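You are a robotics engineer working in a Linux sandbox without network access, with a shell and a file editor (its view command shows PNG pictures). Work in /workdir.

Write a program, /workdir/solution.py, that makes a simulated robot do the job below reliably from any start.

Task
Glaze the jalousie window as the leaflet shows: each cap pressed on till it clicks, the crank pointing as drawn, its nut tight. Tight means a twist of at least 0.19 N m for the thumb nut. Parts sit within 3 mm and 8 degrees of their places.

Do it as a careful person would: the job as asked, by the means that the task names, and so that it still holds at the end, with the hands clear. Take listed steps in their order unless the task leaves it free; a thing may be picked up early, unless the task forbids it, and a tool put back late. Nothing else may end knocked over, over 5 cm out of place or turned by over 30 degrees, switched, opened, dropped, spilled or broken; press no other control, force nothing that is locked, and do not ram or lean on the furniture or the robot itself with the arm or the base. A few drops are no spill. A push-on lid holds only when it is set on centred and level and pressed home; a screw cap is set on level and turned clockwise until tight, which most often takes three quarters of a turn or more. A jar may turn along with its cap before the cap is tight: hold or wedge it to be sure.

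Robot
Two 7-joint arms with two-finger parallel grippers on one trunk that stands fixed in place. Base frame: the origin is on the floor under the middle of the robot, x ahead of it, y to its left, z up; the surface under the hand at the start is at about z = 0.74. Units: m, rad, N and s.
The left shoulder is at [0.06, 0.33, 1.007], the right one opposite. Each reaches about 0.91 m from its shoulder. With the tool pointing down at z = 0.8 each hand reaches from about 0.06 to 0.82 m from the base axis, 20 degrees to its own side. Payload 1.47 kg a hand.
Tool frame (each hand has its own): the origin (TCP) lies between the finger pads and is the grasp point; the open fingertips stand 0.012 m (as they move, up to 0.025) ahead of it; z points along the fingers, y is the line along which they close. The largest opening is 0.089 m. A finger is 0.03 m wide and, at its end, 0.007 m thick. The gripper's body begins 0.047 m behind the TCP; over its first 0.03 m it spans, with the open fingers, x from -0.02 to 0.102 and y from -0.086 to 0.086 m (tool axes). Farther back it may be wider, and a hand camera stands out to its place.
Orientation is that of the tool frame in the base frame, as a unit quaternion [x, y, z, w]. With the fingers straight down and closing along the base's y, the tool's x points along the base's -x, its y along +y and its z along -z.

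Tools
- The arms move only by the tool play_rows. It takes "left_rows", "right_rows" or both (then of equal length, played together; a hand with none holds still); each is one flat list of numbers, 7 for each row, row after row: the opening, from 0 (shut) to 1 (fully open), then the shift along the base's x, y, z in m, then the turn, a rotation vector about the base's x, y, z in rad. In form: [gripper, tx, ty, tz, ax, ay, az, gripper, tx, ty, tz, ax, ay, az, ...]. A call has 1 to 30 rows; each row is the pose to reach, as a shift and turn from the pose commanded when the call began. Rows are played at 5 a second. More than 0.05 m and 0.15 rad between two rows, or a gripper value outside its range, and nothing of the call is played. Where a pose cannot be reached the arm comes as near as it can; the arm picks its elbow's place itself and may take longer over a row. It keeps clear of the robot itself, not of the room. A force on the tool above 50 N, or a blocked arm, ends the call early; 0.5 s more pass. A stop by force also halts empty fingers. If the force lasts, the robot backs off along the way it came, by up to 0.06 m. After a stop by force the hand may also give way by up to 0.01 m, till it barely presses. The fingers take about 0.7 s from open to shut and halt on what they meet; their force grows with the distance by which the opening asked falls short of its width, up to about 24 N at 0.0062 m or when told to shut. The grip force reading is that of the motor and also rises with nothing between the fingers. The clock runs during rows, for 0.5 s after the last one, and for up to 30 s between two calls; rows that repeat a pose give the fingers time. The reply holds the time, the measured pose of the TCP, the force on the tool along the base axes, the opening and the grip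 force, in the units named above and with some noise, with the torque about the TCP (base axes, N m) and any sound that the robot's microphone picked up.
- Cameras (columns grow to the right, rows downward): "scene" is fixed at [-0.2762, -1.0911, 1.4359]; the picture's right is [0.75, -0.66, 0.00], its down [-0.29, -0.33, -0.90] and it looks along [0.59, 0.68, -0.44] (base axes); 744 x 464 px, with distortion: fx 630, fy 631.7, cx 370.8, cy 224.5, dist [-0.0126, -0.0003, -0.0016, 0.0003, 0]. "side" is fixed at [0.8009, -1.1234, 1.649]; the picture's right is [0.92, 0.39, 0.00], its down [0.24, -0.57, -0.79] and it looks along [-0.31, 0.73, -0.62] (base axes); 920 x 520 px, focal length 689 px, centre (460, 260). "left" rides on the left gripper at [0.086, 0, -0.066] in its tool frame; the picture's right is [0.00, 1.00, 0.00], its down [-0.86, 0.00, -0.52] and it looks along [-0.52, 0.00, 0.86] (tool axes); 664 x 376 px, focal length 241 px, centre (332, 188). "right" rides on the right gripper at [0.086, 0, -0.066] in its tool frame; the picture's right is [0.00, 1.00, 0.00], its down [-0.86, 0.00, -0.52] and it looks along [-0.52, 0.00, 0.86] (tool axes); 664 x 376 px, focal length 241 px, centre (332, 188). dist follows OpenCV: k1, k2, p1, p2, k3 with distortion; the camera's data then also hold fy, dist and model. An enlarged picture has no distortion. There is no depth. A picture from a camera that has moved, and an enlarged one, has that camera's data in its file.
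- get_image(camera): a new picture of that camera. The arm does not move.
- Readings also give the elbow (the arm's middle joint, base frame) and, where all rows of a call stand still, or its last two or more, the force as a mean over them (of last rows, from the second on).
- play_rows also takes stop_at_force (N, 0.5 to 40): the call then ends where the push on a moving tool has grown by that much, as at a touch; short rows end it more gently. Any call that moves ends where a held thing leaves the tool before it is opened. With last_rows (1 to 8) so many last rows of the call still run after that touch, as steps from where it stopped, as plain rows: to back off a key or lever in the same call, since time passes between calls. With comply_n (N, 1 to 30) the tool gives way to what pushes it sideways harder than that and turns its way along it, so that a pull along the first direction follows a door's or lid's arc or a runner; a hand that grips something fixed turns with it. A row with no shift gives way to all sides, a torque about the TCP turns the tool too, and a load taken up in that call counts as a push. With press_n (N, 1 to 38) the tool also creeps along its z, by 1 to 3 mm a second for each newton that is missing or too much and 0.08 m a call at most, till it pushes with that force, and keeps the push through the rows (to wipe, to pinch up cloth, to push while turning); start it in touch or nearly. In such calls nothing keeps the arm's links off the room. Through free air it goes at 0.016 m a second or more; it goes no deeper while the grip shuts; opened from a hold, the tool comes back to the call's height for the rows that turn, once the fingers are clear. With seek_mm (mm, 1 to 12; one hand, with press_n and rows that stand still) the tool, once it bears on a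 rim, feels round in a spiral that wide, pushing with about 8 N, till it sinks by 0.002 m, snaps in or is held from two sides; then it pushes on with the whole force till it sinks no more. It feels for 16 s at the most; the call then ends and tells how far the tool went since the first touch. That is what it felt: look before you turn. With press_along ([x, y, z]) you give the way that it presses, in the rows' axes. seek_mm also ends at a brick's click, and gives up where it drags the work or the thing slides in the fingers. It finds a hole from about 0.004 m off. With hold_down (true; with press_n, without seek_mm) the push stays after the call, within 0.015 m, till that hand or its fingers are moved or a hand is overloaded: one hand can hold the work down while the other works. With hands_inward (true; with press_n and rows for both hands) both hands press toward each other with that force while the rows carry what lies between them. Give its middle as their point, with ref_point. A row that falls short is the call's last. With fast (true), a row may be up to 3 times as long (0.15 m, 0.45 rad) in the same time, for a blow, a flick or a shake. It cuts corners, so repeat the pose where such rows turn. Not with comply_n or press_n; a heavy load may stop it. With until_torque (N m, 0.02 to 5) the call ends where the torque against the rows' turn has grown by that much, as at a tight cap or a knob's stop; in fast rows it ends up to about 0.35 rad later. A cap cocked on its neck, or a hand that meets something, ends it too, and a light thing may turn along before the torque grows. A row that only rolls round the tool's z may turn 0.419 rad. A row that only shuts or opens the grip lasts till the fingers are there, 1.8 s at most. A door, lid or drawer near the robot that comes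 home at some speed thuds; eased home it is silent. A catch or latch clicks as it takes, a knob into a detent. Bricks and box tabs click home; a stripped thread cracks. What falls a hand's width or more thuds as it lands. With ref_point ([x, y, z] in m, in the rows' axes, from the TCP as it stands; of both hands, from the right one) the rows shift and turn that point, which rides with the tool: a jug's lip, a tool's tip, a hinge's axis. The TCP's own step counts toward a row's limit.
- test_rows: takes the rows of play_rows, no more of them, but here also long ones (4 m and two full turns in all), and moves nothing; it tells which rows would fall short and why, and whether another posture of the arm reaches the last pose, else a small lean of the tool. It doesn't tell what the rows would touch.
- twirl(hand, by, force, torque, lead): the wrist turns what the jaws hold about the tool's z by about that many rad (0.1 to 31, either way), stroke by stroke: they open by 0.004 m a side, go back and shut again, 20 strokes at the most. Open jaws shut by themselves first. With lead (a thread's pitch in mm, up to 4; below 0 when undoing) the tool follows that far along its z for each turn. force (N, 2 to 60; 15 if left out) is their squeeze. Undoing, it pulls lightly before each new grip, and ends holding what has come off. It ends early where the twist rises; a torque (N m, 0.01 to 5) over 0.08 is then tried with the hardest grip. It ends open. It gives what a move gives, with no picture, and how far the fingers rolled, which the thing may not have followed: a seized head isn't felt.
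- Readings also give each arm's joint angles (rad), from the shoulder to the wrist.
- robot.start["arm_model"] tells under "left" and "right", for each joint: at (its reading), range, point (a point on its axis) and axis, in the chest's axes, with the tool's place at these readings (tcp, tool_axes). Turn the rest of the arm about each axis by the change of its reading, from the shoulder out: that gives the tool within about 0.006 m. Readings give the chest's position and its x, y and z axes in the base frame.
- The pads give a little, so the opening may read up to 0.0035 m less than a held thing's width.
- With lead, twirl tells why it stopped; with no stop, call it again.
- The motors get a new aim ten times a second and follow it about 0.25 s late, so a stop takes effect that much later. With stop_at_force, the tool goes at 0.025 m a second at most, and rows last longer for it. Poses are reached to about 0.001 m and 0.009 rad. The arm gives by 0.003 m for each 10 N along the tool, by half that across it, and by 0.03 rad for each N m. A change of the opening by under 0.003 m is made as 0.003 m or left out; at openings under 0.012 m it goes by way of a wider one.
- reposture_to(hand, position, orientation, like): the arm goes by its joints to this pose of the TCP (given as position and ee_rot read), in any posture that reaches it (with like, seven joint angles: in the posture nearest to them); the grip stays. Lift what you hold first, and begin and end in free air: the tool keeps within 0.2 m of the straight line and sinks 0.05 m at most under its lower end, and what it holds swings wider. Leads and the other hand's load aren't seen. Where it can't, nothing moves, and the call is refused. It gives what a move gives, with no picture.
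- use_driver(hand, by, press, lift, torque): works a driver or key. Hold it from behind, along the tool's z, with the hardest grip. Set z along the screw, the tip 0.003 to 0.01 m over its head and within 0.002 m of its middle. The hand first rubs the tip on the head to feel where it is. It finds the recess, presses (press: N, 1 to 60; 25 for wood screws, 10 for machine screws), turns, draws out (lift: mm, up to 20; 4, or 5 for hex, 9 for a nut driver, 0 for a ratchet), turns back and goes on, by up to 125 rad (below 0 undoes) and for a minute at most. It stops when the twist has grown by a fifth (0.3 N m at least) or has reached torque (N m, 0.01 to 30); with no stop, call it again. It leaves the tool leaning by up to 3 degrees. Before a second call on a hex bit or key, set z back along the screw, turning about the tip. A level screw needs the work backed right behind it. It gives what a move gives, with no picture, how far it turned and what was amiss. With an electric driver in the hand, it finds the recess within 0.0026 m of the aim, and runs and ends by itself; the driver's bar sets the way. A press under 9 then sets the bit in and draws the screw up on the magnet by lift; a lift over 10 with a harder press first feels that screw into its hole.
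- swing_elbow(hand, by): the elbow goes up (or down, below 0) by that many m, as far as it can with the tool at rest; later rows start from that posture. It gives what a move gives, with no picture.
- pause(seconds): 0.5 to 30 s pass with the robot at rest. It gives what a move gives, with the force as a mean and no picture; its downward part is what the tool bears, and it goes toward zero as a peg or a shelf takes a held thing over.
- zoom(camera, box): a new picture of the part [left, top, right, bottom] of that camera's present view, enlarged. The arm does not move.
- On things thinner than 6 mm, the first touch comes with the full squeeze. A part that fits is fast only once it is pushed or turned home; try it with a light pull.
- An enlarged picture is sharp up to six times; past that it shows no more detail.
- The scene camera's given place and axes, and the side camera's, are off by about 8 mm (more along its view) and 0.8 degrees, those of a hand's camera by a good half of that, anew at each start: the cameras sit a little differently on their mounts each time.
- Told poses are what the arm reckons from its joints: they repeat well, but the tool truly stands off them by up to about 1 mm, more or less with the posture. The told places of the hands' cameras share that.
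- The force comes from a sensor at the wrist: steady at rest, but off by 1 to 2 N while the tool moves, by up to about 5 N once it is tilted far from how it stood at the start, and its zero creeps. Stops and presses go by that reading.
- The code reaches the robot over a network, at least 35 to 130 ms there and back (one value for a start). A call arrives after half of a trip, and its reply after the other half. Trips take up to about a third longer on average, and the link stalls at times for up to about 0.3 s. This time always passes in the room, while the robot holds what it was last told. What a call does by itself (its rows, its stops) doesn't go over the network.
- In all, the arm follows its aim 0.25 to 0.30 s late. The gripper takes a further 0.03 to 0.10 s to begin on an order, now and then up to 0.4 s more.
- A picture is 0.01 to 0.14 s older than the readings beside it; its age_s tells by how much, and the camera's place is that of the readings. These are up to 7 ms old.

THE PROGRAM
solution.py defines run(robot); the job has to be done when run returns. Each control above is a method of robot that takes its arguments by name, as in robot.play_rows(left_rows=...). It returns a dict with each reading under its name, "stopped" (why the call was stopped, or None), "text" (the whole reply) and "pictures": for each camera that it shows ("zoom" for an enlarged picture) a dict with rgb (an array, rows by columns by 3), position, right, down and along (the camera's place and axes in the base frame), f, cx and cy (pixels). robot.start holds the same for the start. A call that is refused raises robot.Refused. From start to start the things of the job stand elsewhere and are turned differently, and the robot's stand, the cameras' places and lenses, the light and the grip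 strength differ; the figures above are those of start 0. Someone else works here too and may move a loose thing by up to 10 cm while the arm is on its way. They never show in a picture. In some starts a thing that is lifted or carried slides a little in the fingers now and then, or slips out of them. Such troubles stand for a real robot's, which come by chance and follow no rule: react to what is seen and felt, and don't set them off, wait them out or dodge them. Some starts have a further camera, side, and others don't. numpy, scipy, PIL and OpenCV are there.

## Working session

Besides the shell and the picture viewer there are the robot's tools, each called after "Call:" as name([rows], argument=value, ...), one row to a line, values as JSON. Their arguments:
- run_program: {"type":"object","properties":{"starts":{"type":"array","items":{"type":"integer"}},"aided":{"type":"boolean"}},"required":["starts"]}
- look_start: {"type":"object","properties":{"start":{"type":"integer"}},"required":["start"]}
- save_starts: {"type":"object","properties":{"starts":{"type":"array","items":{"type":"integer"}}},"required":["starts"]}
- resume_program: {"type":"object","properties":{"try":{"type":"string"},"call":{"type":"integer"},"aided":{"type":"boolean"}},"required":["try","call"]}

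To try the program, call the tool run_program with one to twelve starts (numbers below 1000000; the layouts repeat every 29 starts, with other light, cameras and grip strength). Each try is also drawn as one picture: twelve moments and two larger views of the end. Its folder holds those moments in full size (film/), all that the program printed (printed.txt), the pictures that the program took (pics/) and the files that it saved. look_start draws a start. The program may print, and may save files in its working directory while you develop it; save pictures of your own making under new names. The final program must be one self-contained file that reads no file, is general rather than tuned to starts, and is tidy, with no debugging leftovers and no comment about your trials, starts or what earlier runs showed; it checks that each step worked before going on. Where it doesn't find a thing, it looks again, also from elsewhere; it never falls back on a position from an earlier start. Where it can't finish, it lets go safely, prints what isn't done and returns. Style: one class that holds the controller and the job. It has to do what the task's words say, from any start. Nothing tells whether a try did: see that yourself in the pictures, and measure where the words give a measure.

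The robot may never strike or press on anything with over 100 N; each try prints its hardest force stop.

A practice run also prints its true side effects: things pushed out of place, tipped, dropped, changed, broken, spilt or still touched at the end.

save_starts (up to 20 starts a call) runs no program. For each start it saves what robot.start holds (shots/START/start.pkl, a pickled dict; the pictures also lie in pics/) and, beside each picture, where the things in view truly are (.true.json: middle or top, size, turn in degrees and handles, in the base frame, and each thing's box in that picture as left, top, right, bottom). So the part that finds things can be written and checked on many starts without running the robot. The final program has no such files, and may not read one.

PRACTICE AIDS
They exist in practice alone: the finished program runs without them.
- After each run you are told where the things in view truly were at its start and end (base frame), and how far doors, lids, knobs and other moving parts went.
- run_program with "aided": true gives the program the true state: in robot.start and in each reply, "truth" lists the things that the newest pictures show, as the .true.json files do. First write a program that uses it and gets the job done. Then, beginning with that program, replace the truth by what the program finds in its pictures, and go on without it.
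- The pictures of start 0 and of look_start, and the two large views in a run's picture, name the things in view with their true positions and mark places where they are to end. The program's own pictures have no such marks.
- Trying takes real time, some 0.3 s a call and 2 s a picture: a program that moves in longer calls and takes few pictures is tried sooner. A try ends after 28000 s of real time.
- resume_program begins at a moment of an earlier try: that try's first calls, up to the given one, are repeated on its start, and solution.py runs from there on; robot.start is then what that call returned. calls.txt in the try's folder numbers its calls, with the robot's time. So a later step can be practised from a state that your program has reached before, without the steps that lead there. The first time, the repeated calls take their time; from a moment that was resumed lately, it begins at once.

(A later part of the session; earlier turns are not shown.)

```bash
cd /workdir; cat src/f_job.py
```

```text
    # ------------------------------------------------------------ planning

    def seat_room(self, hand, held, width, seats, relief):
        """Of these places for a held part, the one that leaves the hand most room, and that room."""
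        tools = [seat @ inverse(held) for seat in seats]
        rooms = [hand_room(relief, tool, width + 0.008) if self.reaches(hand, tool) else 0 for tool in tools]
        return seats[int(np.argmax(rooms))], max(rooms)

    def shuns(self, tool):
        """Whether the hand has had trouble at about this pose."""
        return any(distance(tool, other) < 0.008 and abs(tool - other).max() < 0.25 for other in self.shunned)

    def plan_grasp(self, hand, part, relief, suits=lambda g: True, limit=np.inf):
        """The best grasp, cheaper than limit, that the hand reaches, has room for, and that suits what follows."""
        best = None
        if np.linalg.norm(part.place[:3, 3] - self.shoulder[hand]) > 0.97:
            return None
        for g in grasps(part.kind, part.lie):
            if g.cost >= limit:
                break
            tool = part.place @ g.tool
            if not (self.reaches(hand, tool) and suits(g)) or self.shuns(tool):
                continue
            for gap, penalty in ((0.007, 0), (0.004, 1), (0.0025, 3)):
                cost = g.cost + penalty + 0.1 * abs(self.wrist_roll(hand, tool)) + (np.inf, 9, 3, 0.7, 0)[
                    hand_room(relief, tool, g.across + 2 * gap)]
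                if cost < limit:
                    best, limit = Record(hand=hand, part=part, grasp=g, opening=g.across + 2 * gap, cost=cost), cost
        return best

    def suiting(self, hand, kind, seats, relief):
        """A test of whether a grasp lets the hand put the part on one of the seats."""
        known = {}

        def suits(g):
            if kind == "nut" and (g.pitch or g.slide):
                return False
            if g.pitch > 45 * DEG or abs(g.slide) > 0.005 or g.floor > 0.005 or abs(g.skew) > 15 * DEG:
                return False
            key = g.held.round(4).tobytes()
            if key not in known:
                known[key] = self.seat_room(hand, g.held, g.width, seats, relief)[1] >= 2
            return known[key]
        return suits

    def plan_direct(self, parts, seats):
        """The best way to take one of the parts so that it can go straight to one of the seats, or None."""
        best = None
        for part in parts:
            relief = self.relief(part)
            for hand in ("right", "left"):
                best = self.plan_grasp(hand, part, relief, self.suiting(hand, part.kind, seats, relief),
                                       6 if best is None else best.cost - 0.3) or best
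        return best

    def plan_any(self, parts):
        plans = [self.plan_grasp(hand, part, self.relief(part)) for part in parts for hand in SIDE]
        return min(filter(None, plans), key=lambda p: p.cost + 4 * (p.hand == "left"), default=None)

    def drags(self, part, relief):
        """The ways in which the shut fingertips can slide a part over the table, toward the open first."""
        points = apply(part.place, SHAPES[part.kind].points)
        open_table = cv2.distanceTransform((relief[0] <= 1000 * self.table).astype(np.uint8), cv2.DIST_L2, 5)

        def clearance(way):
            return min(0.03, open_table[tuple(relief_cells(points + way).T)].min() / 1000)

        def fits(hand, g, way, least):
            tools = [shift(*k * way) @ part.place @ g.tool for k in np.linspace(1, 0, 1 + int(np.linalg.norm(way) / 0.012))]
            tips_it = part.place[:3, :3] @ g.off @ unit(way) > 0.001
            return not tips_it and self.reaches(hand, tools[0]) and all(hand_room(relief, tool, 0) >= least for tool in tools)

        holds = list(islice(((hand, g) for g, hand in product(fingertip_holds(part.kind, part.lie), ("right", "left"))
                             if not self.shuns(part.place @ g.tool) and fits(hand, g, 0 * UP, 1)), 100))
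        ways = [length * turn(z=k * 22.5 * DEG)[0] for length, k in product((0.015, 0.03, 0.055), range(16))]
        for way in sorted(ways, key=lambda way: 0.1 * way[1] + 0.03 * np.linalg.norm(way) - clearance(way)):
            if all(clearance(k * way) > min(clearance(0 * UP), 0.004) for k in (0.25, 0.5, 0.75, 1)):
                yield from islice((Record(hand=hand, part=part, grasp=g, opening=0.0, way=way)
                                   for least, (hand, g) in product((3, 2, 1), holds) if fits(hand, g, way, least)), 1)

    def plan_drag(self, part, limit):
        """The way to slide a part after which it is gripped best, at a cost under limit; or None."""
        relief, best = self.relief(part), None
        for drag in islice(self.drags(part, relief), 20):
            if best is None and limit == np.inf:
                best = drag
            there = Record(kind=part.kind, place=shift(*drag.way) @ part.place, lie=part.lie)
            for hand in ("right", "left"):
                plan = self.plan_grasp(hand, there, relief, limit=limit - 1)
                if plan is not None:
                    best, limit = drag, plan.cost
        return best

    def free_places(self, hand, relief):
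        """Places on the open table where the hand can set its part down, the roomiest and nearest first."""
        part = self.load[hand]
        half = 0.029 * (part.kind == "crank")
        spots = [(x, y) for x, y in product(np.arange(half - 0.135, 0.2, 0.02), np.arange(-0.54, 0.55, 0.02)) if abs(y) > 0.25]
        for margin in (0.036, 0.022):
            patch = grid([half + margin, margin, 0], 9) + 0.002 * UP
            for x, y in sorted(spots, key=lambda s: np.hypot(s[0] + 0.04, s[1] + 0.2)):
                for yaw in np.array([0, 180, 30, -150, -30, 150, 60, -120, 90, -90, -60, 120]) * DEG:
                    middle = self.frame @ flat(x, y, 0, yaw)
                    place = middle @ shift(-half)
                    if room(relief, apply(middle, patch)) and self.seat_room(hand, part.held, part.width, [place], relief)[1] >= 3:
                        yield place

    def free_place(self, hand, seats=None):
        """A free place for the hand's part, if possible one from which it can be taken for the seats; or None."""
        relief, kind = self.relief(), self.load[hand].kind
        if seats is not None:
            tests = {h: self.suiting(h, kind, seats, relief) for h in SIDE}
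            for place in islice(self.free_places(hand, relief), 300):
                if any(self.plan_grasp(h, Record(kind=kind, place=place, lie=0), relief, tests[h], 3.5) for h in SIDE):
                    return place
        return next(self.free_places(hand, relief), None)

    # ------------------------------------------------------------ taking and setting down

    def forget(self, part):
        for parts in (self.loose, self.racked, self.fitted):
            parts[:] = [p for p in parts if p is not part]

    def come_down(self, plan):
        """Checks that the part still lies there and brings the fingers down to it; returns the part's place."""
        hand, part, g = plan.hand, plan.part, plan.grasp
        self.make_way(OTHER[hand])
        self.grip[hand] = plan.opening / WIDEST
        screens, relief, tool = self.solids(part), self.relief(part), part.place @ g.tool
        points = apply(part.place, SHAPES[part.kind].points)
        points = points[points[:, 2] > self.table + 0.01]
        hovers = [p for p in (raised(tool, h) for h in (0.035, 0.06, 0.09, 0.12, 0.16)) if hand_room(relief, p, plan.opening) >= 3]
        clear = [p for p in hovers if blocked(points, (p @ CAMERA_MOUNT)[:3, 3],
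                                              screens + moved(p, finger_solids(plan.opening, 0.003))).mean() < 0.2]
        self.travel(hand, clear[0] if clear else self.overhead(hand, points.mean(0), 0.28))
        view = self.look_at(hand, part.kind, part.place)
        found = fit_lying(view, part.kind, part.place, screens)
        if found.merit < 0.19 or share_in_sight(view, part.kind, found) < 0.3 or distance(found.place, part.place) > 0.005:
            raise Trouble(f"a {part.kind} is no longer where it lay")
        tool = found.place @ g.tool
        if not clear:
            self.travel(hand, raised(tool, 0.16))
        self.settle(hand, raised(tool, 0.035 if hand_room(relief, tool, plan.opening) >= 3 else self.tool(hand)[2, 3] - tool[2, 3]))
        if self.feel(hand, tool, 5) and self.tool(hand)[2, 3] > tool[2, 3] + 0.003:
            self.shunned.append(tool)
            raise Trouble(f"the fingers touched something on the way down to a {part.kind}")
        return found.place

    def take(self, plan, ready=False):
        """Grips a part that lies on the table and lifts it off; ready tells that the grasp suits the part's seat."""
        hand, part, g = plan.hand, plan.part, plan.grasp
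        tool = self.come_down(plan) @ g.tool
        held = inverse(self.tool(hand)) @ tool @ g.held
        self.set_grip(hand, 0)
        width = self.opening(hand)
        if not g.width - 0.005 < width < g.across + 0.004:
            self.set_grip(hand, plan.opening)
            self.shunned.append(tool)
            raise Trouble(f"the fingers did not shut on the {part.kind}")
        held[1, 3] = g.held[1, 3]
        square = width < g.width + 0.0013
        self.forget(part)
        self.load[hand] = Record(kind=part.kind, held=held, width=g.width if square else width, origin=self.tool(hand),
                                 ready=ready and square, troubles=0)
        self.move(hand, raised(self.tool(hand), 0.03))

    def drag(self, plan):
        """Slides a part over the table, with the shut fingertips pressed on its top."""
        hand, place = plan.hand, self.come_down(plan)
        start = self.tool(hand)
        self.play(hand, [shift(*part * plan.way) @ start for part in np.clip(np.arange(-6, 16) / 14, 0, 1)],
                  press_n=4, press_along=[0, 0, -1])
        self.forget(plan.part)
        self.last_seen.append(place[:3, 3] + plan.way)
        self.scan(hand, self.last_seen[-1], 0.33)

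    def take_any(self, wanted):
        """Takes a wanted part in whatever way is best, sliding it into the open first if need be."""
        for drags_left in (3, 2, 1, 0):
            parts = list(filter(wanted, self.loose))
            plan = self.plan_any(parts)
            cost = np.inf if plan is None else plan.cost
            drag = drags_left and cost > 5 and next(filter(None, (self.plan_drag(part, cost) for part in parts)), None)
            if not drag:
                break
            self.drag(drag)
        if plan is None:
            raise Trouble("no part that is needed is in sight and in reach")
        self.take(plan)

    def check_load(self, hand, view):
        """Measures how the small part sits between the fingers."""
        part, tool = self.load[hand], self.tool(hand)
        place = tool @ part.held
        view.screens = moved(tool, finger_solids(part.width, -0.0008))
        pads = flat(*apply(tool, (0, 0, tip_of(part.width) - 0.006)), lean_and_spin(tool[:3, :3])[1])
        shape = SHAPES[part.kind]
        shape = Record(**{**vars(shape), "crease": shape.crease & (part.kind != "cap")})
        sigmas = {"cap": [0.002, 0.0005, 0.002, 0.004, 0.04, 0.004], "crank": [0.002, 0.0005, 0.002, 0.015, 0.04, 0.06],
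                  "nut": [0.002, 0.00005, 0.001, 0.005, 0.03, 0]}[part.kind]
        found = fit([view], shape, place, sigmas, (0.005, 0.002, 0.001, 0.0006),
                    tries=grid([0.004, 0, 0.004, 0, 0.15, 0.09 * (part.kind == "crank")], 7), pivot=pads)
        if found.merit < (0.08 if part.kind == "nut" else 0.15):
            raise Trouble(f"the {part.kind} does not sit in the fingers as it should")
        part.held = inverse(tool) @ found.place

    def height(self, hand, seat):
        """How far the held part is over its seat."""
        return (self.tool(hand) @ self.load[hand].held)[2, 3] - seat[2, 3]

    def lower(self, hand, seat, height, force, step=0.001):
        """Lowers the held part toward this height over its seat, till it bears; returns the height that it got to."""
        self.feel(hand, raised(seat, height) @ inverse(self.load[hand].held), force, step)
        return self.height(hand, seat)

    def let_go(self, hand, rise=0.035):
        """Opens the fingers a little and takes the hand up off what it held."""
        self.load.pop(hand, None)
        self.set_grip(hand, max(0.02, self.opening(hand) + 0.011))
        self.move(hand, raised(self.tool(hand), rise))

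    def put_back(self, hand):
        """Takes the held part back to where it came from."""
        origin, rise = self.load[hand].origin, 0.04 + 0.07 * self.carries_slat(hand)
        self.travel(hand, raised(origin, rise))
        self.feel(hand, origin, 4)
        self.last_seen.append(origin[:3, 3])
        self.let_go(hand, rise)

    def set_down(self, hand, seats=None):
        """Puts the small part in the hand on the open table, and looks from aside how it has come to lie."""
        part = self.load[hand]
        for _ in range(3):
            place = self.free_place(hand, seats)
            if place is None:
                break
            self.travel(hand, raised(place, 0.04) @ inverse(part.held))
            if self.lower(hand, place, -0.008, 2.5, 0.002) < 0.012:
                aside = unit(self.tool(hand)[:3, 0] * (1, 1, 0))
                self.last_seen.append(place[:3, 3])
                self.let_go(hand)
                self.scan(hand, place[:3, 3] - np.copysign(0.1, aside[0]) * aside, 0.33)
                return
            self.obstacles.append(rod(*(self.tool(hand) @ part.held)[:2, 3], (self.table, self.table + 0.035), 0.04))
        self.put_back(hand)
        raise Trouble(f"there is no free place for the {part.kind}")

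    def shut_in(self, part):
        """Whether the part lies in or behind the frame, where the slats would keep the hand from it."""
        x, y, _ = apply(inverse(self.frame), part.place[:3, 3])
        return x > -FRAME_HALF[0] and abs(y) < FRAME_HALF[1]

    def clear_frame(self):
        """Moves the small parts that the slats would shut in to the open table."""
        while self.load or any(map(self.shut_in, self.loose)):
            if not self.load:
                self.take_any(self.shut_in)
            self.set_down(*self.load)

    def fitted_at(self, kind, place):
        return next((part for part in self.fitted if part.kind == kind and distance(part.place, place) < 0.01), None)

    # ------------------------------------------------------------ slats

    def take_slat(self, colour, seat):
        """Lifts a slat of this colour out of the holder with the left hand, gripped so that it can go on to seat."""
        slat = next(s for s in self.racked if s.colour == colour)
        for pitch in np.arange(20, 46, 5) * DEG:
            g = grasp(0, 0, pitch, 0, SLAT_HEIGHT - 0.041, 0.006)
            if all(self.stretch("left", raised(p, 0.14) @ g.tool) < ARM_STRETCH - 0.005 for p in (slat.place, seat)):
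< truncated lines 272-343 >
...T)
        axes = turn(x=40 * DEG) @ upright(0, CAMERA_SLANT)
        if not self.carries_slat("left"):
            self.clear_frame()
        if self.tool("left")[1, 3] < seat[1, 3] - 0.01:
            self.make_way("left")
        self.grip["right"] = 1.0
        self.travel("right", self.frame @ pose((0, SLOTS[slot] - 0.33, 0.33) - axes @ CAMERA_MOUNT[:3, 3], axes))
        if not self.fitted_at("slat", seat):
            if not self.load:
                self.take_slat(SLAT_COLOURS[slot], seat)
            offset = self.load["left"].offset
            try:
                self.feel_in(slot)
            except Slip as slip:
                print(f"{slip}; it may have dropped into its slot")
            self.fitted.append(Record(kind="slat", place=seat, offset=offset))
            self.let_go("left", 0.09)
        seen = self.slat_from_side(seat, [0])
        if seen is None or distance(self.frame @ seen, seat) > 0.005:
            self.forget(self.fitted_at("slat", seat))
            raise Trouble("the slat does not stand in its slot")

    # ------------------------------------------------------------ caps, crank and nut

    def fetch(self, kind, seats):
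        """Takes a part so that it can go on one of the seats; returns the hand.

        A part that cannot be taken that way where and how it lies is first set down anew.
        """
        for _ in range(8):
            if not self.load:
                plan = self.plan_direct([part for part in self.loose if part.kind == kind and not part.lie], seats)
                if plan is None:
                    self.take_any(lambda part: part.kind == kind)
                else:
                    self.take(plan, ready=True)
            hand, = self.load
            if self.load[hand].ready:
                return hand
            self.set_down(hand, seats)
        raise Trouble(f"the {kind} cannot be gripped the right way")

    def aim(self, hand, seats, shape, mount, top):
        """Holds the part beside the shape that stands at mount, top high, and measures both; returns its seat."""
        part, relief = self.load[hand], self.relief()
        seat = self.seat_room(hand, part.held, part.width, seats, relief)[0]
        over = raised(seat, self.table + top + 0.012 - seat[2, 3]) @ inverse(part.held)
        points = apply(mount, shape.points)
        tip = np.array([*seat[:2, 3], self.table + top])

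        def hidden(tool):
            screens = moved(tool @ part.held, SHAPES[part.kind].solids) + moved(tool, finger_solids(part.width))
            return (blocked(points[points[:, 2] > tip[2] - 0.02], (tool @ CAMERA_MOUNT)[:3, 3], screens).mean().round(1)
                    + (hand_room(relief, tool, part.width) < 3))

        self.travel(hand, min((shift(*x * unit(over[:2, 0]) + y * over[:2, 1]) @ over
                               for x, y in ((-0.026, 0), (-0.015, 0.024), (-0.015, -0.024), (0, 0))), key=hidden))
        frame = self.sight_frame([self.look(hand)], pose(tip))
        corners = apply(self.tool(hand) @ part.held, SHAPES[part.kind].points)
        view = self.look(hand, np.vstack([*(corners + offset for offset in grid([0.006] * 3, 2)), tip + grid([0.018, 0.018, 0], 2)]))
        self.check_load(hand, view)
        correction = frame @ inverse(self.frame)
        screens = [s for p in self.fitted for s in moved(correction @ p.place, SHAPES[p.kind].solids)]
        screens += moved(self.tool(hand) @ part.held, SHAPES[part.kind].solids)
        found = fit([view], shape, correction @ mount, [0.001, 0.001, 0.0003, 0.002, 0.002, 0.002], (0.003, 0.001, 0.0006),
                    screens, grid([0.0015, 0.0015, 0, 0, 0, 0], 5), pose(tip))
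        return (found.place @ inverse(mount) if found.merit > 0.15 else correction) @ seat

    def put_on(self, hand, seat, rim, force, near):
        """Puts the held part on over a rim that high above its seat, and lets go; returns it as a fitted part.

        Where it bears, it is pressed with force and felt round till it clicks or, unless it is a cap, is near its seat.
        """
        part, clicks = self.load[hand], self.clicks
        try:
            self.settle(hand, raised(seat, rim + 0.004) @ inverse(part.held))
            height = self.lower(hand, seat, -0.004, 3)
            for _ in range(3):
                if self.clicks > clicks or height < near and part.kind != "cap":
                    break
                self.play(hand, [self.tool(hand)] * 8, press_n=force, seek_mm=3, press_along=[0, 0, -1])
                height = self.height(hand, seat)
            if self.clicks == clicks and height > near:
                raise Trouble(f"the {part.kind} does not go on")
            seat = flat(*(self.tool(hand) @ part.held)[:2, 3], seat[2, 3], yaw_of(seat))
        except Slip as slip:
            print(f"{slip}; it may have dropped into place")
        self.fitted.append(Record(kind=part.kind, place=seat, hand=hand, tool=seat @ inverse(part.held), clicks_before=clicks))
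        self.let_go(hand)
        return self.fitted[-1]

    def confirm(self, part):
        """Looks whether a part is on the window where it was left; returns its place."""
        hand, over = part.hand, raised(part.tool, 0.04)
        self.grip[hand] = 0.036 / WIDEST
        if distance(self.tool(hand), over) > 0.012:
            self.make_way(OTHER[hand])
            self.travel(hand, over)
        elif self.opening(hand) < 0.028:
            self.move(hand, over)
        view = self.look_at(hand, part.kind, part.place)
        screens = [s for p in self.fitted if p is not part and p.kind != "slat" for s in moved(p.place, SHAPES[p.kind].solids)]
        swing = 0.12 * (part.kind == "crank")
        found = fit([view], SHAPES[part.kind], part.place, [0.002, 0.002, 0.004, 0.05, 0.08, 0.08 * (part.kind != "nut")],
                    (0.005, 0.002, 0.001), screens, grid([0.002, 0.002, 0.006, 0, swing, swing], 5))
        if found.merit < 0.17:
            self.forget(part)
            raise Trouble(f"the {part.kind} is not where it was put")
        return found.place

    def press_home(self, cap):
        """Presses a cap down with the tips of the shut fingers, till it clicks or bears a hard push at its seat."""
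        hand, relief = cap.hand, self.relief(cap)
        top = apply(cap.place, (0, 0, CAP_HEIGHT))
        for pitch, heading in product(np.arange(0, 41, 10) * DEG, np.array([0, 45, -45, 90, -90]) * DEG):
            axes = upright(heading, pitch)
            tool = pose(top - axes @ (-0.013 * (pitch > 0), 0, tip_of(0)), axes)
            if self.reaches(hand, tool) and hand_room(relief, raised(tool, 0.002), 0) >= 2:
                self.grip[hand] = 0.0
                self.travel(hand, raised(tool, 0.015))
                self.feel(hand, raised(tool, -0.02), 24, 0.0012)
                depth = tool[2, 3] - self.tool(hand)[2, 3]
                self.move(hand, raised(tool, 0.03))
                if depth > 0.005:
                    self.forget(cap)
                if self.clicks > cap.clicks_before or -0.001 < depth < 0.005:
                    return
                break
        raise Trouble("the cap has not clicked")

    def fit_cap(self, side, slot):
        """Sets a cap on its clip and presses it till it clicks."""
        mount = self.frame @ shift(0, SLOTS[slot])
        place = mount @ shift(side * CLIP_X, 0, CAP_SEAT)
        cap = self.fitted_at("cap", place)
        if cap is None:
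            seats = [place, place @ flat(0, 0, 0, np.pi)]
            hand = self.fetch("cap", seats)
            cap = self.put_on(hand, self.aim(hand, seats, CLIPS[side], mount, CLIP_TOP), CLIP_TOP - CAP_SEAT, 16, 0.004)
        self.confirm(cap)
        if self.clicks == cap.clicks_before:
            self.press_home(cap)
            self.confirm(cap)

    def turn_crank(self, crank, seen, yaw):
        """Grips the crank on the spindle, where it was seen, and turns it to this yaw within its play."""
        hand, held = crank.hand, inverse(crank.tool) @ crank.place
        start, crank.place = (flat(*crank.place[:3, 3], angle) for angle in (yaw_of(seen), yaw))
        crank.tool = crank.place @ inverse(held)
        self.settle(hand, raised(start, 0.03) @ inverse(held))
        if not self.feel(hand, start @ inverse(held), 5):
            self.set_grip(hand, 0)
            self.feel(hand, crank.tool, 8, until_torque=0.2)
        self.let_go(hand)

    def fit_crank(self):
        """Sets the crank on the spindle's hexagon, pointing as drawn."""
        place = self.frame @ flat(*SPINDLE, CRANK_SEAT, CRANK_YAW)
        crank = self.fitted_at("crank", place)
        if crank is None:
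            hand = self.fetch("crank", [place])
            crank = self.put_on(hand, self.aim(hand, [place], STEM, self.frame, SPINDLE_TOP), SPINDLE_TOP - CRANK_SEAT, 10, 0.003)
        for allowed in (2.5 * DEG, 4 * DEG, 5 * DEG):
            seen = self.confirm(crank)
            if abs(wrap(yaw_of(seen) - yaw_of(place))) < allowed:
                return
            self.turn_crank(crank, seen, yaw_of(place))
        raise Trouble("the crank does not point as drawn")

    def roll(self, hand, angle, step=0.41, **options):
        """Turns the upright tool clockwise on the spot; returns why it stopped."""
        here, count = self.tool(hand), int(abs(angle) / step) + 1
        return self.play(hand, [pose(here[:3, 3], turn(z=-angle * part) @ here[:3, :3])
                                for part in np.arange(1, count + 1) / count], **options)

    def new_hold(self, hand, point, joint):
        """Opens the fingers round the nut, rolls back till the wrist is at this angle, and shuts them again."""
        self.set_grip(hand, 0.034)
        self.roll(hand, joint + SIDE[hand] * self.reading[hand + "_joint angles"][6])
        self.settle(hand, flat(*point, lean_and_spin(self.tool(hand)[:3, :3])[1]) @ pose(axes=FINGERS_DOWN))
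        self.set_grip(hand, 0)
        if abs(self.opening(hand) - 0.024) > 0.004:
            raise Trouble("the fingers did not shut on the nut")

    def twist_nut(self, hand, point, torque):
        """Takes a new hold and turns slowly; returns whether the twist has risen to torque."""
        self.new_hold(hand, point, 0)
        return "torque" in (self.roll(hand, 1.2, 0.045, until_torque=torque) or "")

    def run_nut_down(self, hand, point):
        """Turns the nut down, stroke by stroke, till it bears hard on the crank."""
        for _ in range(20):
            self.new_hold(hand, point, -2.2)
            if self.roll(hand, 4.4, until_torque=0.08) and self.twist_nut(hand, point, NUT_AIM):
                return
        raise Trouble("the nut turns without coming tight")

    def fit_nut(self):
        """Sets the nut on the spindle and turns it down till it is tight."""
        seats = [self.frame @ flat(*SPINDLE, NUT_SEAT, k * 30 * DEG) for k in range(12)]
        nut = self.fitted_at("nut", seats[0])
        if nut is None:
            hand = self.fetch("nut", seats)
            nut = self.put_on(hand, self.aim(hand, seats, STEM, self.frame, SPINDLE_TOP), SPINDLE_TOP - NUT_SEAT, 6, 0.008)
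        self.confirm(nut)
        hand, point = nut.hand, nut.place[:3, 3] + 0.029 * UP
        if self.feel(hand, pose(point, self.tool(hand)[:3, :3]), 5):
            raise Trouble("the fingers touched something on the way down to the nut")
        self.run_nut_down(hand, point)
        for _ in range(2):
            tight = self.twist_nut(hand, point, NUT_AIM)
        tight = tight or self.twist_nut(hand, point, NUT_TIGHT + 0.02)
        nut.tool = self.tool(hand)
        self.let_go(hand)
        if self.confirm(nut)[2, 3] > nut.place[2, 3] + 0.005 or not tight:
            raise Trouble("the nut is not tight")

    # ------------------------------------------------------------ the job

    def raise_hands(self):
        """Lifts both hands off the work, and takes an empty one out of the other's way."""
        for hand in SIDE:
            if hand not in self.load and not self.grip[hand]:
                self.set_grip(hand, self.opening(hand) + 0.012)
            height = self.travel_level(hand) - self.tool(hand)[2, 3]
            if height > 0.005:
                self.feel(hand, raised(self.tool(hand), height), 20, 0.01)
        for hand in sorted(set(SIDE) - set(self.load), key=lambda h: -SIDE[h] * self.tool(h)[1, 3]):
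            if SIDE[hand] * (self.tool(hand)[1, 3] - self.tool(OTHER[hand])[1, 3]) < 0.3:
                self.make_way(hand)

    def recover(self):
        """After trouble: gives up a hold that has failed too often, and forgets where the loose things lie."""
        self.raise_hands()
        for hand, part in list(self.load.items()):
            part.troubles += 1
            if part.kind == "slat" and part.troubles > 2:
                self.put_back(hand)
            elif part.kind != "slat" and part.troubles > 1:
                self.set_down(hand)
        if not self.load:
            self.last_seen = [part.place[:3, 3] for part in self.loose] + self.last_seen
            self.loose, self.racked, self.obstacles = [], [], []

    def take_stock(self):
        """Looks for whatever is not known."""
        if self.frame is None:
            self.find_window()
        if not self.load:
            if self.count("slat") < len(SLOTS):
                self.find_slats()
            self.survey()

    def clear_hands(self):
        """Puts back what is still held and takes both hands away from the window."""
        self.raise_hands()
        for hand in list(self.load):
            self.put_back(hand)
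        for hand in SIDE:
            self.make_way(hand)

    def attempt(self, task, step):
        """Does a step, anew after trouble; returns whether it is done."""
        for tried in range(8):
            try:
                if tried:
                    self.recover()
                self.take_stock()
                step()
                return True
            except (Trouble, self.robot.Refused) as trouble:
                print(f"{task}: {trouble}")
        return False

    def glaze(self):
        steps = [("clearing the frame", self.clear_frame)]
        steps += [(f"slat {slot + 1}", partial(self.fit_slat, slot)) for slot in range(len(SLOTS))]
        steps += [(f"{'far' if side > 0 else 'near'} cap {slot + 1}", partial(self.fit_cap, side, slot))
                  for side in CAP_SIDES for slot in range(len(SLOTS))]
        steps += [("the crank", self.fit_crank), ("the thumb nut", self.fit_nut)]
        while steps and self.attempt(*steps[0]):
            steps.pop(0)
        for _ in range(3):
            try:
                self.clear_hands()
                break
            except (Trouble, self.robot.Refused) as trouble:
                print(f"clearing the hands: {trouble}")
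        print("Not done: " + ", ".join(task for task, _ in steps) if steps else "The window is glazed.")
```

```bash
cd /workdir; sed -n 268,346p src/f_job.py; cat src/d_plan.py
```

```text
        slat = next(s for s in self.racked if s.colour == colour)
        for pitch in np.arange(20, 46, 5) * DEG:
            g = grasp(0, 0, pitch, 0, SLAT_HEIGHT - 0.041, 0.006)
            if all(self.stretch("left", raised(p, 0.14) @ g.tool) < ARM_STRETCH - 0.005 for p in (slat.place, seat)):
                break
        self.grip["left"] = 0.021 / WIDEST
        self.travel("left", raised(slat.place, 0.11) @ g.tool)
        view = self.look("left")
        found = max((fit([view], slat_row([0]), slat.place @ shift(x), [0.004, 0.004, 0.0005, 0.01, 0.002, 0.02],
                         (0.006, 0.003, 0.0015), self.solids(slat), grid([0.005, 0.004, 0, 0, 0, 0.02], 5),
                         slat.place @ shift(z=SLAT_HEIGHT)) for x in (0, -0.011, 0.011)),
                    key=lambda f: f.merit - 4 * distance(f.place, slat.place))
        if found.merit < 0.22 or distance(found.place, slat.place) > 0.018 or slat_colour(view, found.place) != colour:
            raise Trouble(f"the {colour} slat is no longer where it stood")
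        place = flat(*apply(found.place, (0, 0, SLAT_HEIGHT))[:2], slat.place[2, 3], yaw_of(found.place))
        self.settle("left", raised(place, 0.05) @ g.tool)
        if self.feel("left", place @ g.tool, 5):
            raise Trouble("the fingers touched something on the way down to a slat")
        self.set_grip("left", 0)
        if not 0.002 < self.opening("left") < 0.009:
            self.set_grip("left", 0.021)
            raise Trouble("the fingers did not shut on the slat")
        self.forget(slat)
        self.load["left"] = Record(kind="slat", held=g.held, width=0.006, origin=self.tool("left"), offset=slat.offset,
                                   troubles=0)
        self.move("left", raised(self.tool("left"), 0.05), step=0.015)

    def slat_from_side(self, place, sags=(0, -0.012, 0.012, 0.024, 0.036)):
        """Where the right camera, from the side, sees a slat that is about one of the sags under place.

        The result is relative to the frame; None if no slat shows there.
        """
        view = self.look("right", apply(place, list(product((-0.135, 0.135), (0,), (-0.04, 0.11)))))
        view.screens += moved(self.tool("left"), [*finger_solids(self.opening("left"), 0.003), *HAND_BODY])
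        frame = self.sight_frame([view], place)
        place = frame @ inverse(self.frame) @ place
        found = max((fit([view], SHAPES["slat"], guess, [0.006, 0.001, 0.008, 0.005, 0.08, 0.005], (0.016, 0.005, 0.002),
                         moved(frame, FRAME_BULK), grid([0.008, 0, 0.008, 0, 0.1, 0], 9), guess @ shift(z=0.08))
                     for guess in (raised(place, -sag) for sag in sags)), key=lambda f: f.merit - 3 * distance(f.place, place))
        return inverse(frame) @ found.place if found.merit > 0.2 else None

    def locate_slat(self, frame):
        """Measures how the slat hangs in the fingers; frame is where the left hand finds the frame."""
        slat = self.load["left"]
        seen = self.slat_from_side(self.frame @ inverse(frame) @ self.tool("left") @ slat.held)
        if seen is None:
            raise Trouble("the slat does not sit in the fingers as it should")
        known = inverse(frame) @ self.tool("left") @ slat.held
        known[:3, :3] = known[:3, :3] @ turn(y=rotation_between(known, seen)[1])
        known[(0, 2), 3] = seen[(0, 2), 3]
        slat.held = inverse(self.tool("left")) @ frame @ known

    def feel_in(self, slot):
        """Lines the slat up over its slot by both cameras, and lowers it down the clips' channels till it stands."""
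        slat, over, mouth = self.load["left"], shift(0, SLOTS[slot], CLIP_TOP), CLIP_TOP - SLAT_SEAT
        self.travel("left", self.frame @ raised(over, 0.045) @ inverse(slat.held))
        frame = self.sight_frame([self.look("left")], self.frame @ over)
        for height in (0.014, 0.006):
            self.locate_slat(frame)
            if self.feel("left", frame @ raised(over, height) @ inverse(slat.held), 6, 0.005):
                raise Trouble("the slat has met the clips before it was lined up")
        self.settle("left", frame @ raised(over, 0.006) @ inverse(slat.held))
        seat = frame @ shift(0, SLOTS[slot], SLAT_SEAT)
        if self.lower("left", seat, mouth - 0.012, 5, 0.002) > mouth - 0.009:
            raise Trouble("the slat does not go into the clips")
        self.lower("left", seat, 0.008, 10, 0.005)
        for force in (5, 10, 15):
            self.lower("left", seat, -0.006, force, 0.0015)
            self.locate_slat(frame)
            if self.height("left", seat) < 0.004:
                return
        raise Trouble("the slat does not go down its slot")

    def fit_slat(self, slot):
        """Takes a slat to its slot and puts it in, with the right camera watching from the side."""
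        seat = self.frame @ shift(0, SLOTS[slot], SLAT_SEAT)
        axes = turn(x=40 * DEG) @ upright(0, CAMERA_SLANT)
        if not self.carries_slat("left"):
            self.clear_frame()


# ---------------------------------------------------------------- room for the hand, and grasps

MARGINS = (0.0012, 0.0025, 0.005, 0.012)


@lru_cache(maxsize=None)
def hand_points(millimetres):
    """Points all over the hand at this opening, in the tool frame."""
    points = []
    for s in [*finger_solids(millimetres / 1000), *HAND_BODY]:
        front = max(s.top[:, 2].max(), s.bottom[:, 2].max())
        spacing = 0.004 if front > 0 else 0.006 if front > -0.04 else 0.011 if front > -0.17 else 0.02
        corners = np.array([s.bottom, s.top])[:, (0, 1, 3, 2)].reshape(2, 2, 2, 3)
        steps = [np.linspace(0, 1, 2 + int(np.linalg.norm(np.diff(corners, axis=a), axis=3).max() / spacing)) for a in range(3)]
        solid = np.einsum("ai,bj,ck,ijkd->abcd", *[np.c_[1 - t, t] for t in steps], corners)
        skin = np.ones(solid.shape[:3], bool)
        skin[1:-1, 1:-1, 1:-1] = False
        points.append(solid[skin])
    return np.vstack(points)


def relief_cells(points):
    return np.clip(np.round((points[:, :2] + (0.1, 1.0)) * 1000), 0, (1399, 1999)).astype(np.int32)


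def make_relief(solids, table):
    """Height maps (millimetres) of the solids on the table, grown by each of the margins."""
    maps = np.full((len(MARGINS), 1400, 2000), int(1000 * table), np.int16)
    for corners in sorted((corners_of([s]) for s in solids), key=lambda c: c[:, 2].max()):
        hull = cv2.convexHull(relief_cells(corners)[:, ::-1].copy())
        for heights, margin in zip(maps, MARGINS):
            top = int(1000 * (corners[:, 2].max() + margin))
            cv2.fillConvexPoly(heights, hull, top)
            cv2.polylines(heights, [hull], True, top, int(2000 * margin))
    return maps


def room(relief, points):
    """How many of the margins the points keep from all that is under them: 0 where they would touch."""
    rows, columns = relief_cells(points).T
    return int((relief[:, rows, columns] <= 1000 * points[:, 2]).all(1).sum())


def hand_room(relief, tool, opening):
    points = hand_points(round(1000 * opening))
    return room(relief, apply(tool, points[::29])) and room(relief, apply(tool, points))


def grasp(spot, heading, pitch, slide, floor, width, cost=0.0, skew=0.0, across=None):
    """Fingers round the spot that far along a part, their lowest corner at floor; skew turns the part as they shut."""
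    axes = upright(0, pitch)
    tips = np.array([slide + 0.013 * pitch, 0, floor + 0.015 * abs(np.sin(pitch))])
    local = pose(tips - tip_of(width) * axes[:, 2], axes)
    return Record(tool=flat(spot, 0, 0, heading + skew) @ local, held=inverse(flat(spot, 0, 0, heading) @ local),
                  pitch=pitch, slide=slide, floor=floor, skew=skew, width=width, across=across or width, cost=cost)


def leans(best):
    """Pitches, slides and floors for the fingers, each with its cost; the high floor is for parts between slats."""
    slides = (0, -0.004, 0.004, -0.008, 0.008)
    return ([(pitch, slide, 0.0035, 3 * abs(pitch - best) + (slide / 0.006) ** 2 + 2 * (pitch > 45 * DEG))
             for pitch, slide in product(np.arange(-20, 51, 10) * DEG, slides)]
            + [(pitch, slide, 0.0095, 5 + (slide / 0.006) ** 2) for pitch, slide in product((-3 * DEG, 0), slides)])


def upright_grasps(kind):
    for pitch, slide, floor, cost in leans(0 if kind == "nut" else 20 * DEG):
        if kind == "cap":
            for face, skew in product(range(4), np.array([0, -12, 12, -22, 22, -38, 38]) * DEG):
                width, other = (0.02, 0.023) if face % 2 == 0 else (0.023, 0.02)
                yield grasp(0, face * 90 * DEG, pitch, slide, floor, width, cost + 0.6 * (face % 2) + 10 * abs(skew),
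                            skew, width * np.cos(skew) + other * abs(np.sin(skew)))
        elif kind == "nut":
            yield from (grasp(0, h * 15 * DEG, pitch, slide, floor, 0.025, cost) for h in range(24))
        elif floor < 0.005:
            yield from (grasp(0.062, h * 30 * DEG, pitch, slide, 0.015, 0.015, cost + 4) for h in range(12))
            for x, heading, skew in product((0, 0.012, 0.024, 0.036), (0, np.pi), np.array([0, -10, 10]) * DEG):
                width = 0.024 - 0.13 * max(0, x - 0.012)
                if slide == 0:
                    yield grasp(x, heading, pitch, 0, 0.0025, width, cost + 60 * x + 5 * abs(skew), skew, width + 0.04 * abs(skew))


def fallen_grasps(kind, rest):
    """Grasps on a fallen part. The best are set down at another pitch, which turns it a quarter toward upright."""
    corners = apply(rest, corners_of(SHAPES[kind].solids))
    spot, size = (corners[:, 0].min() + corners[:, 0].max()) / 2, np.ptp(corners, axis=0)
    for heading, (pitch, last) in product((-90 * DEG, 90 * DEG), np.array([(-25, 55), (-12, 57), (55, -25), (42, -27)]) * DEG):
        sense = np.sign(last - pitch)
        if sense * np.sin(heading) * rest[1, 2] > -0.5:
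            g = grasp(spot, heading, pitch, 0.008 * sense, 0.0035, size[0], 1 + 5 * (80 * DEG - abs(last - pitch)))
            g.held = grasp(spot, heading, last, -0.008 * sense, 0.0035, size[0]).held
            yield g
    for (pitch, slide, floor, cost), face, skew in product(leans(20 * DEG), range(4), np.array([0, -15, 15, -35, 35]) * DEG):
        width, other = size[1::-1] if face % 2 == 0 else size[:2]
        if kind != "crank":
            yield grasp(spot, face * 90 * DEG, pitch, slide, floor, width, cost + 3 + 5 * abs(skew),
                        skew, width * np.cos(skew) + other * abs(np.sin(skew)))
        elif face % 2 == 0 and not skew and not slide:
            yield grasp(0.02, face * 90 * DEG, pitch, 0, floor, 0.012 if size[2] < 0.028 else 0.023, cost + 3)


@lru_cache(maxsize=None)
def grasps(kind, index):
    """All ways to take a small part that has this lie, best first."""
    rest = LIES[kind][index].place
    found = sorted(fallen_grasps(kind, rest) if index else upright_grasps(kind), key=lambda g: g.cost)
    for g in found:
        g.tool = inverse(rest) @ g.tool
    return found


@lru_cache(maxsize=None)
def fingertip_holds(kind, index):
    """The ways to set the shut fingertips just over a part's top, best first."""
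    rest, spot = LIES[kind][index].place, 0.01 * (kind == "crank") * (1 if index else 2.4)
    top = apply(rest, corners_of(SHAPES[kind].solids[:1]))[:, 2].max()
    holds = []
    for pitch, roll, off in product(np.array([0, -20, 20, 40]) * DEG, np.array([0, -18, 18]) * DEG, grid([0.005, 0.005, 0], 3)):
        axes = turn(x=roll) @ upright(0, pitch)
        tips = np.array(rectangle((-0.0135, 0.0135), (-0.006, 0.006), tip_of(0))) @ axes.T
        lowest = tips[tips[:, 2] < tips[:, 2].min() + 1e-4].mean(0)
        local = pose(off * (1 if pitch else 2.4, 1, 1) + (top + 0.003) * UP - lowest, axes)
        holds += [Record(tool=inverse(rest) @ flat(spot, 0, 0, heading * DEG) @ local,
                         off=rest[:3, :3].T @ turn(z=heading * DEG) @ off,
                         cost=abs(pitch) + 3 * abs(roll) + 100 * np.linalg.norm(off)) for heading in range(0, 360, 15)]
    return sorted(holds, key=lambda g: g.cost)
```

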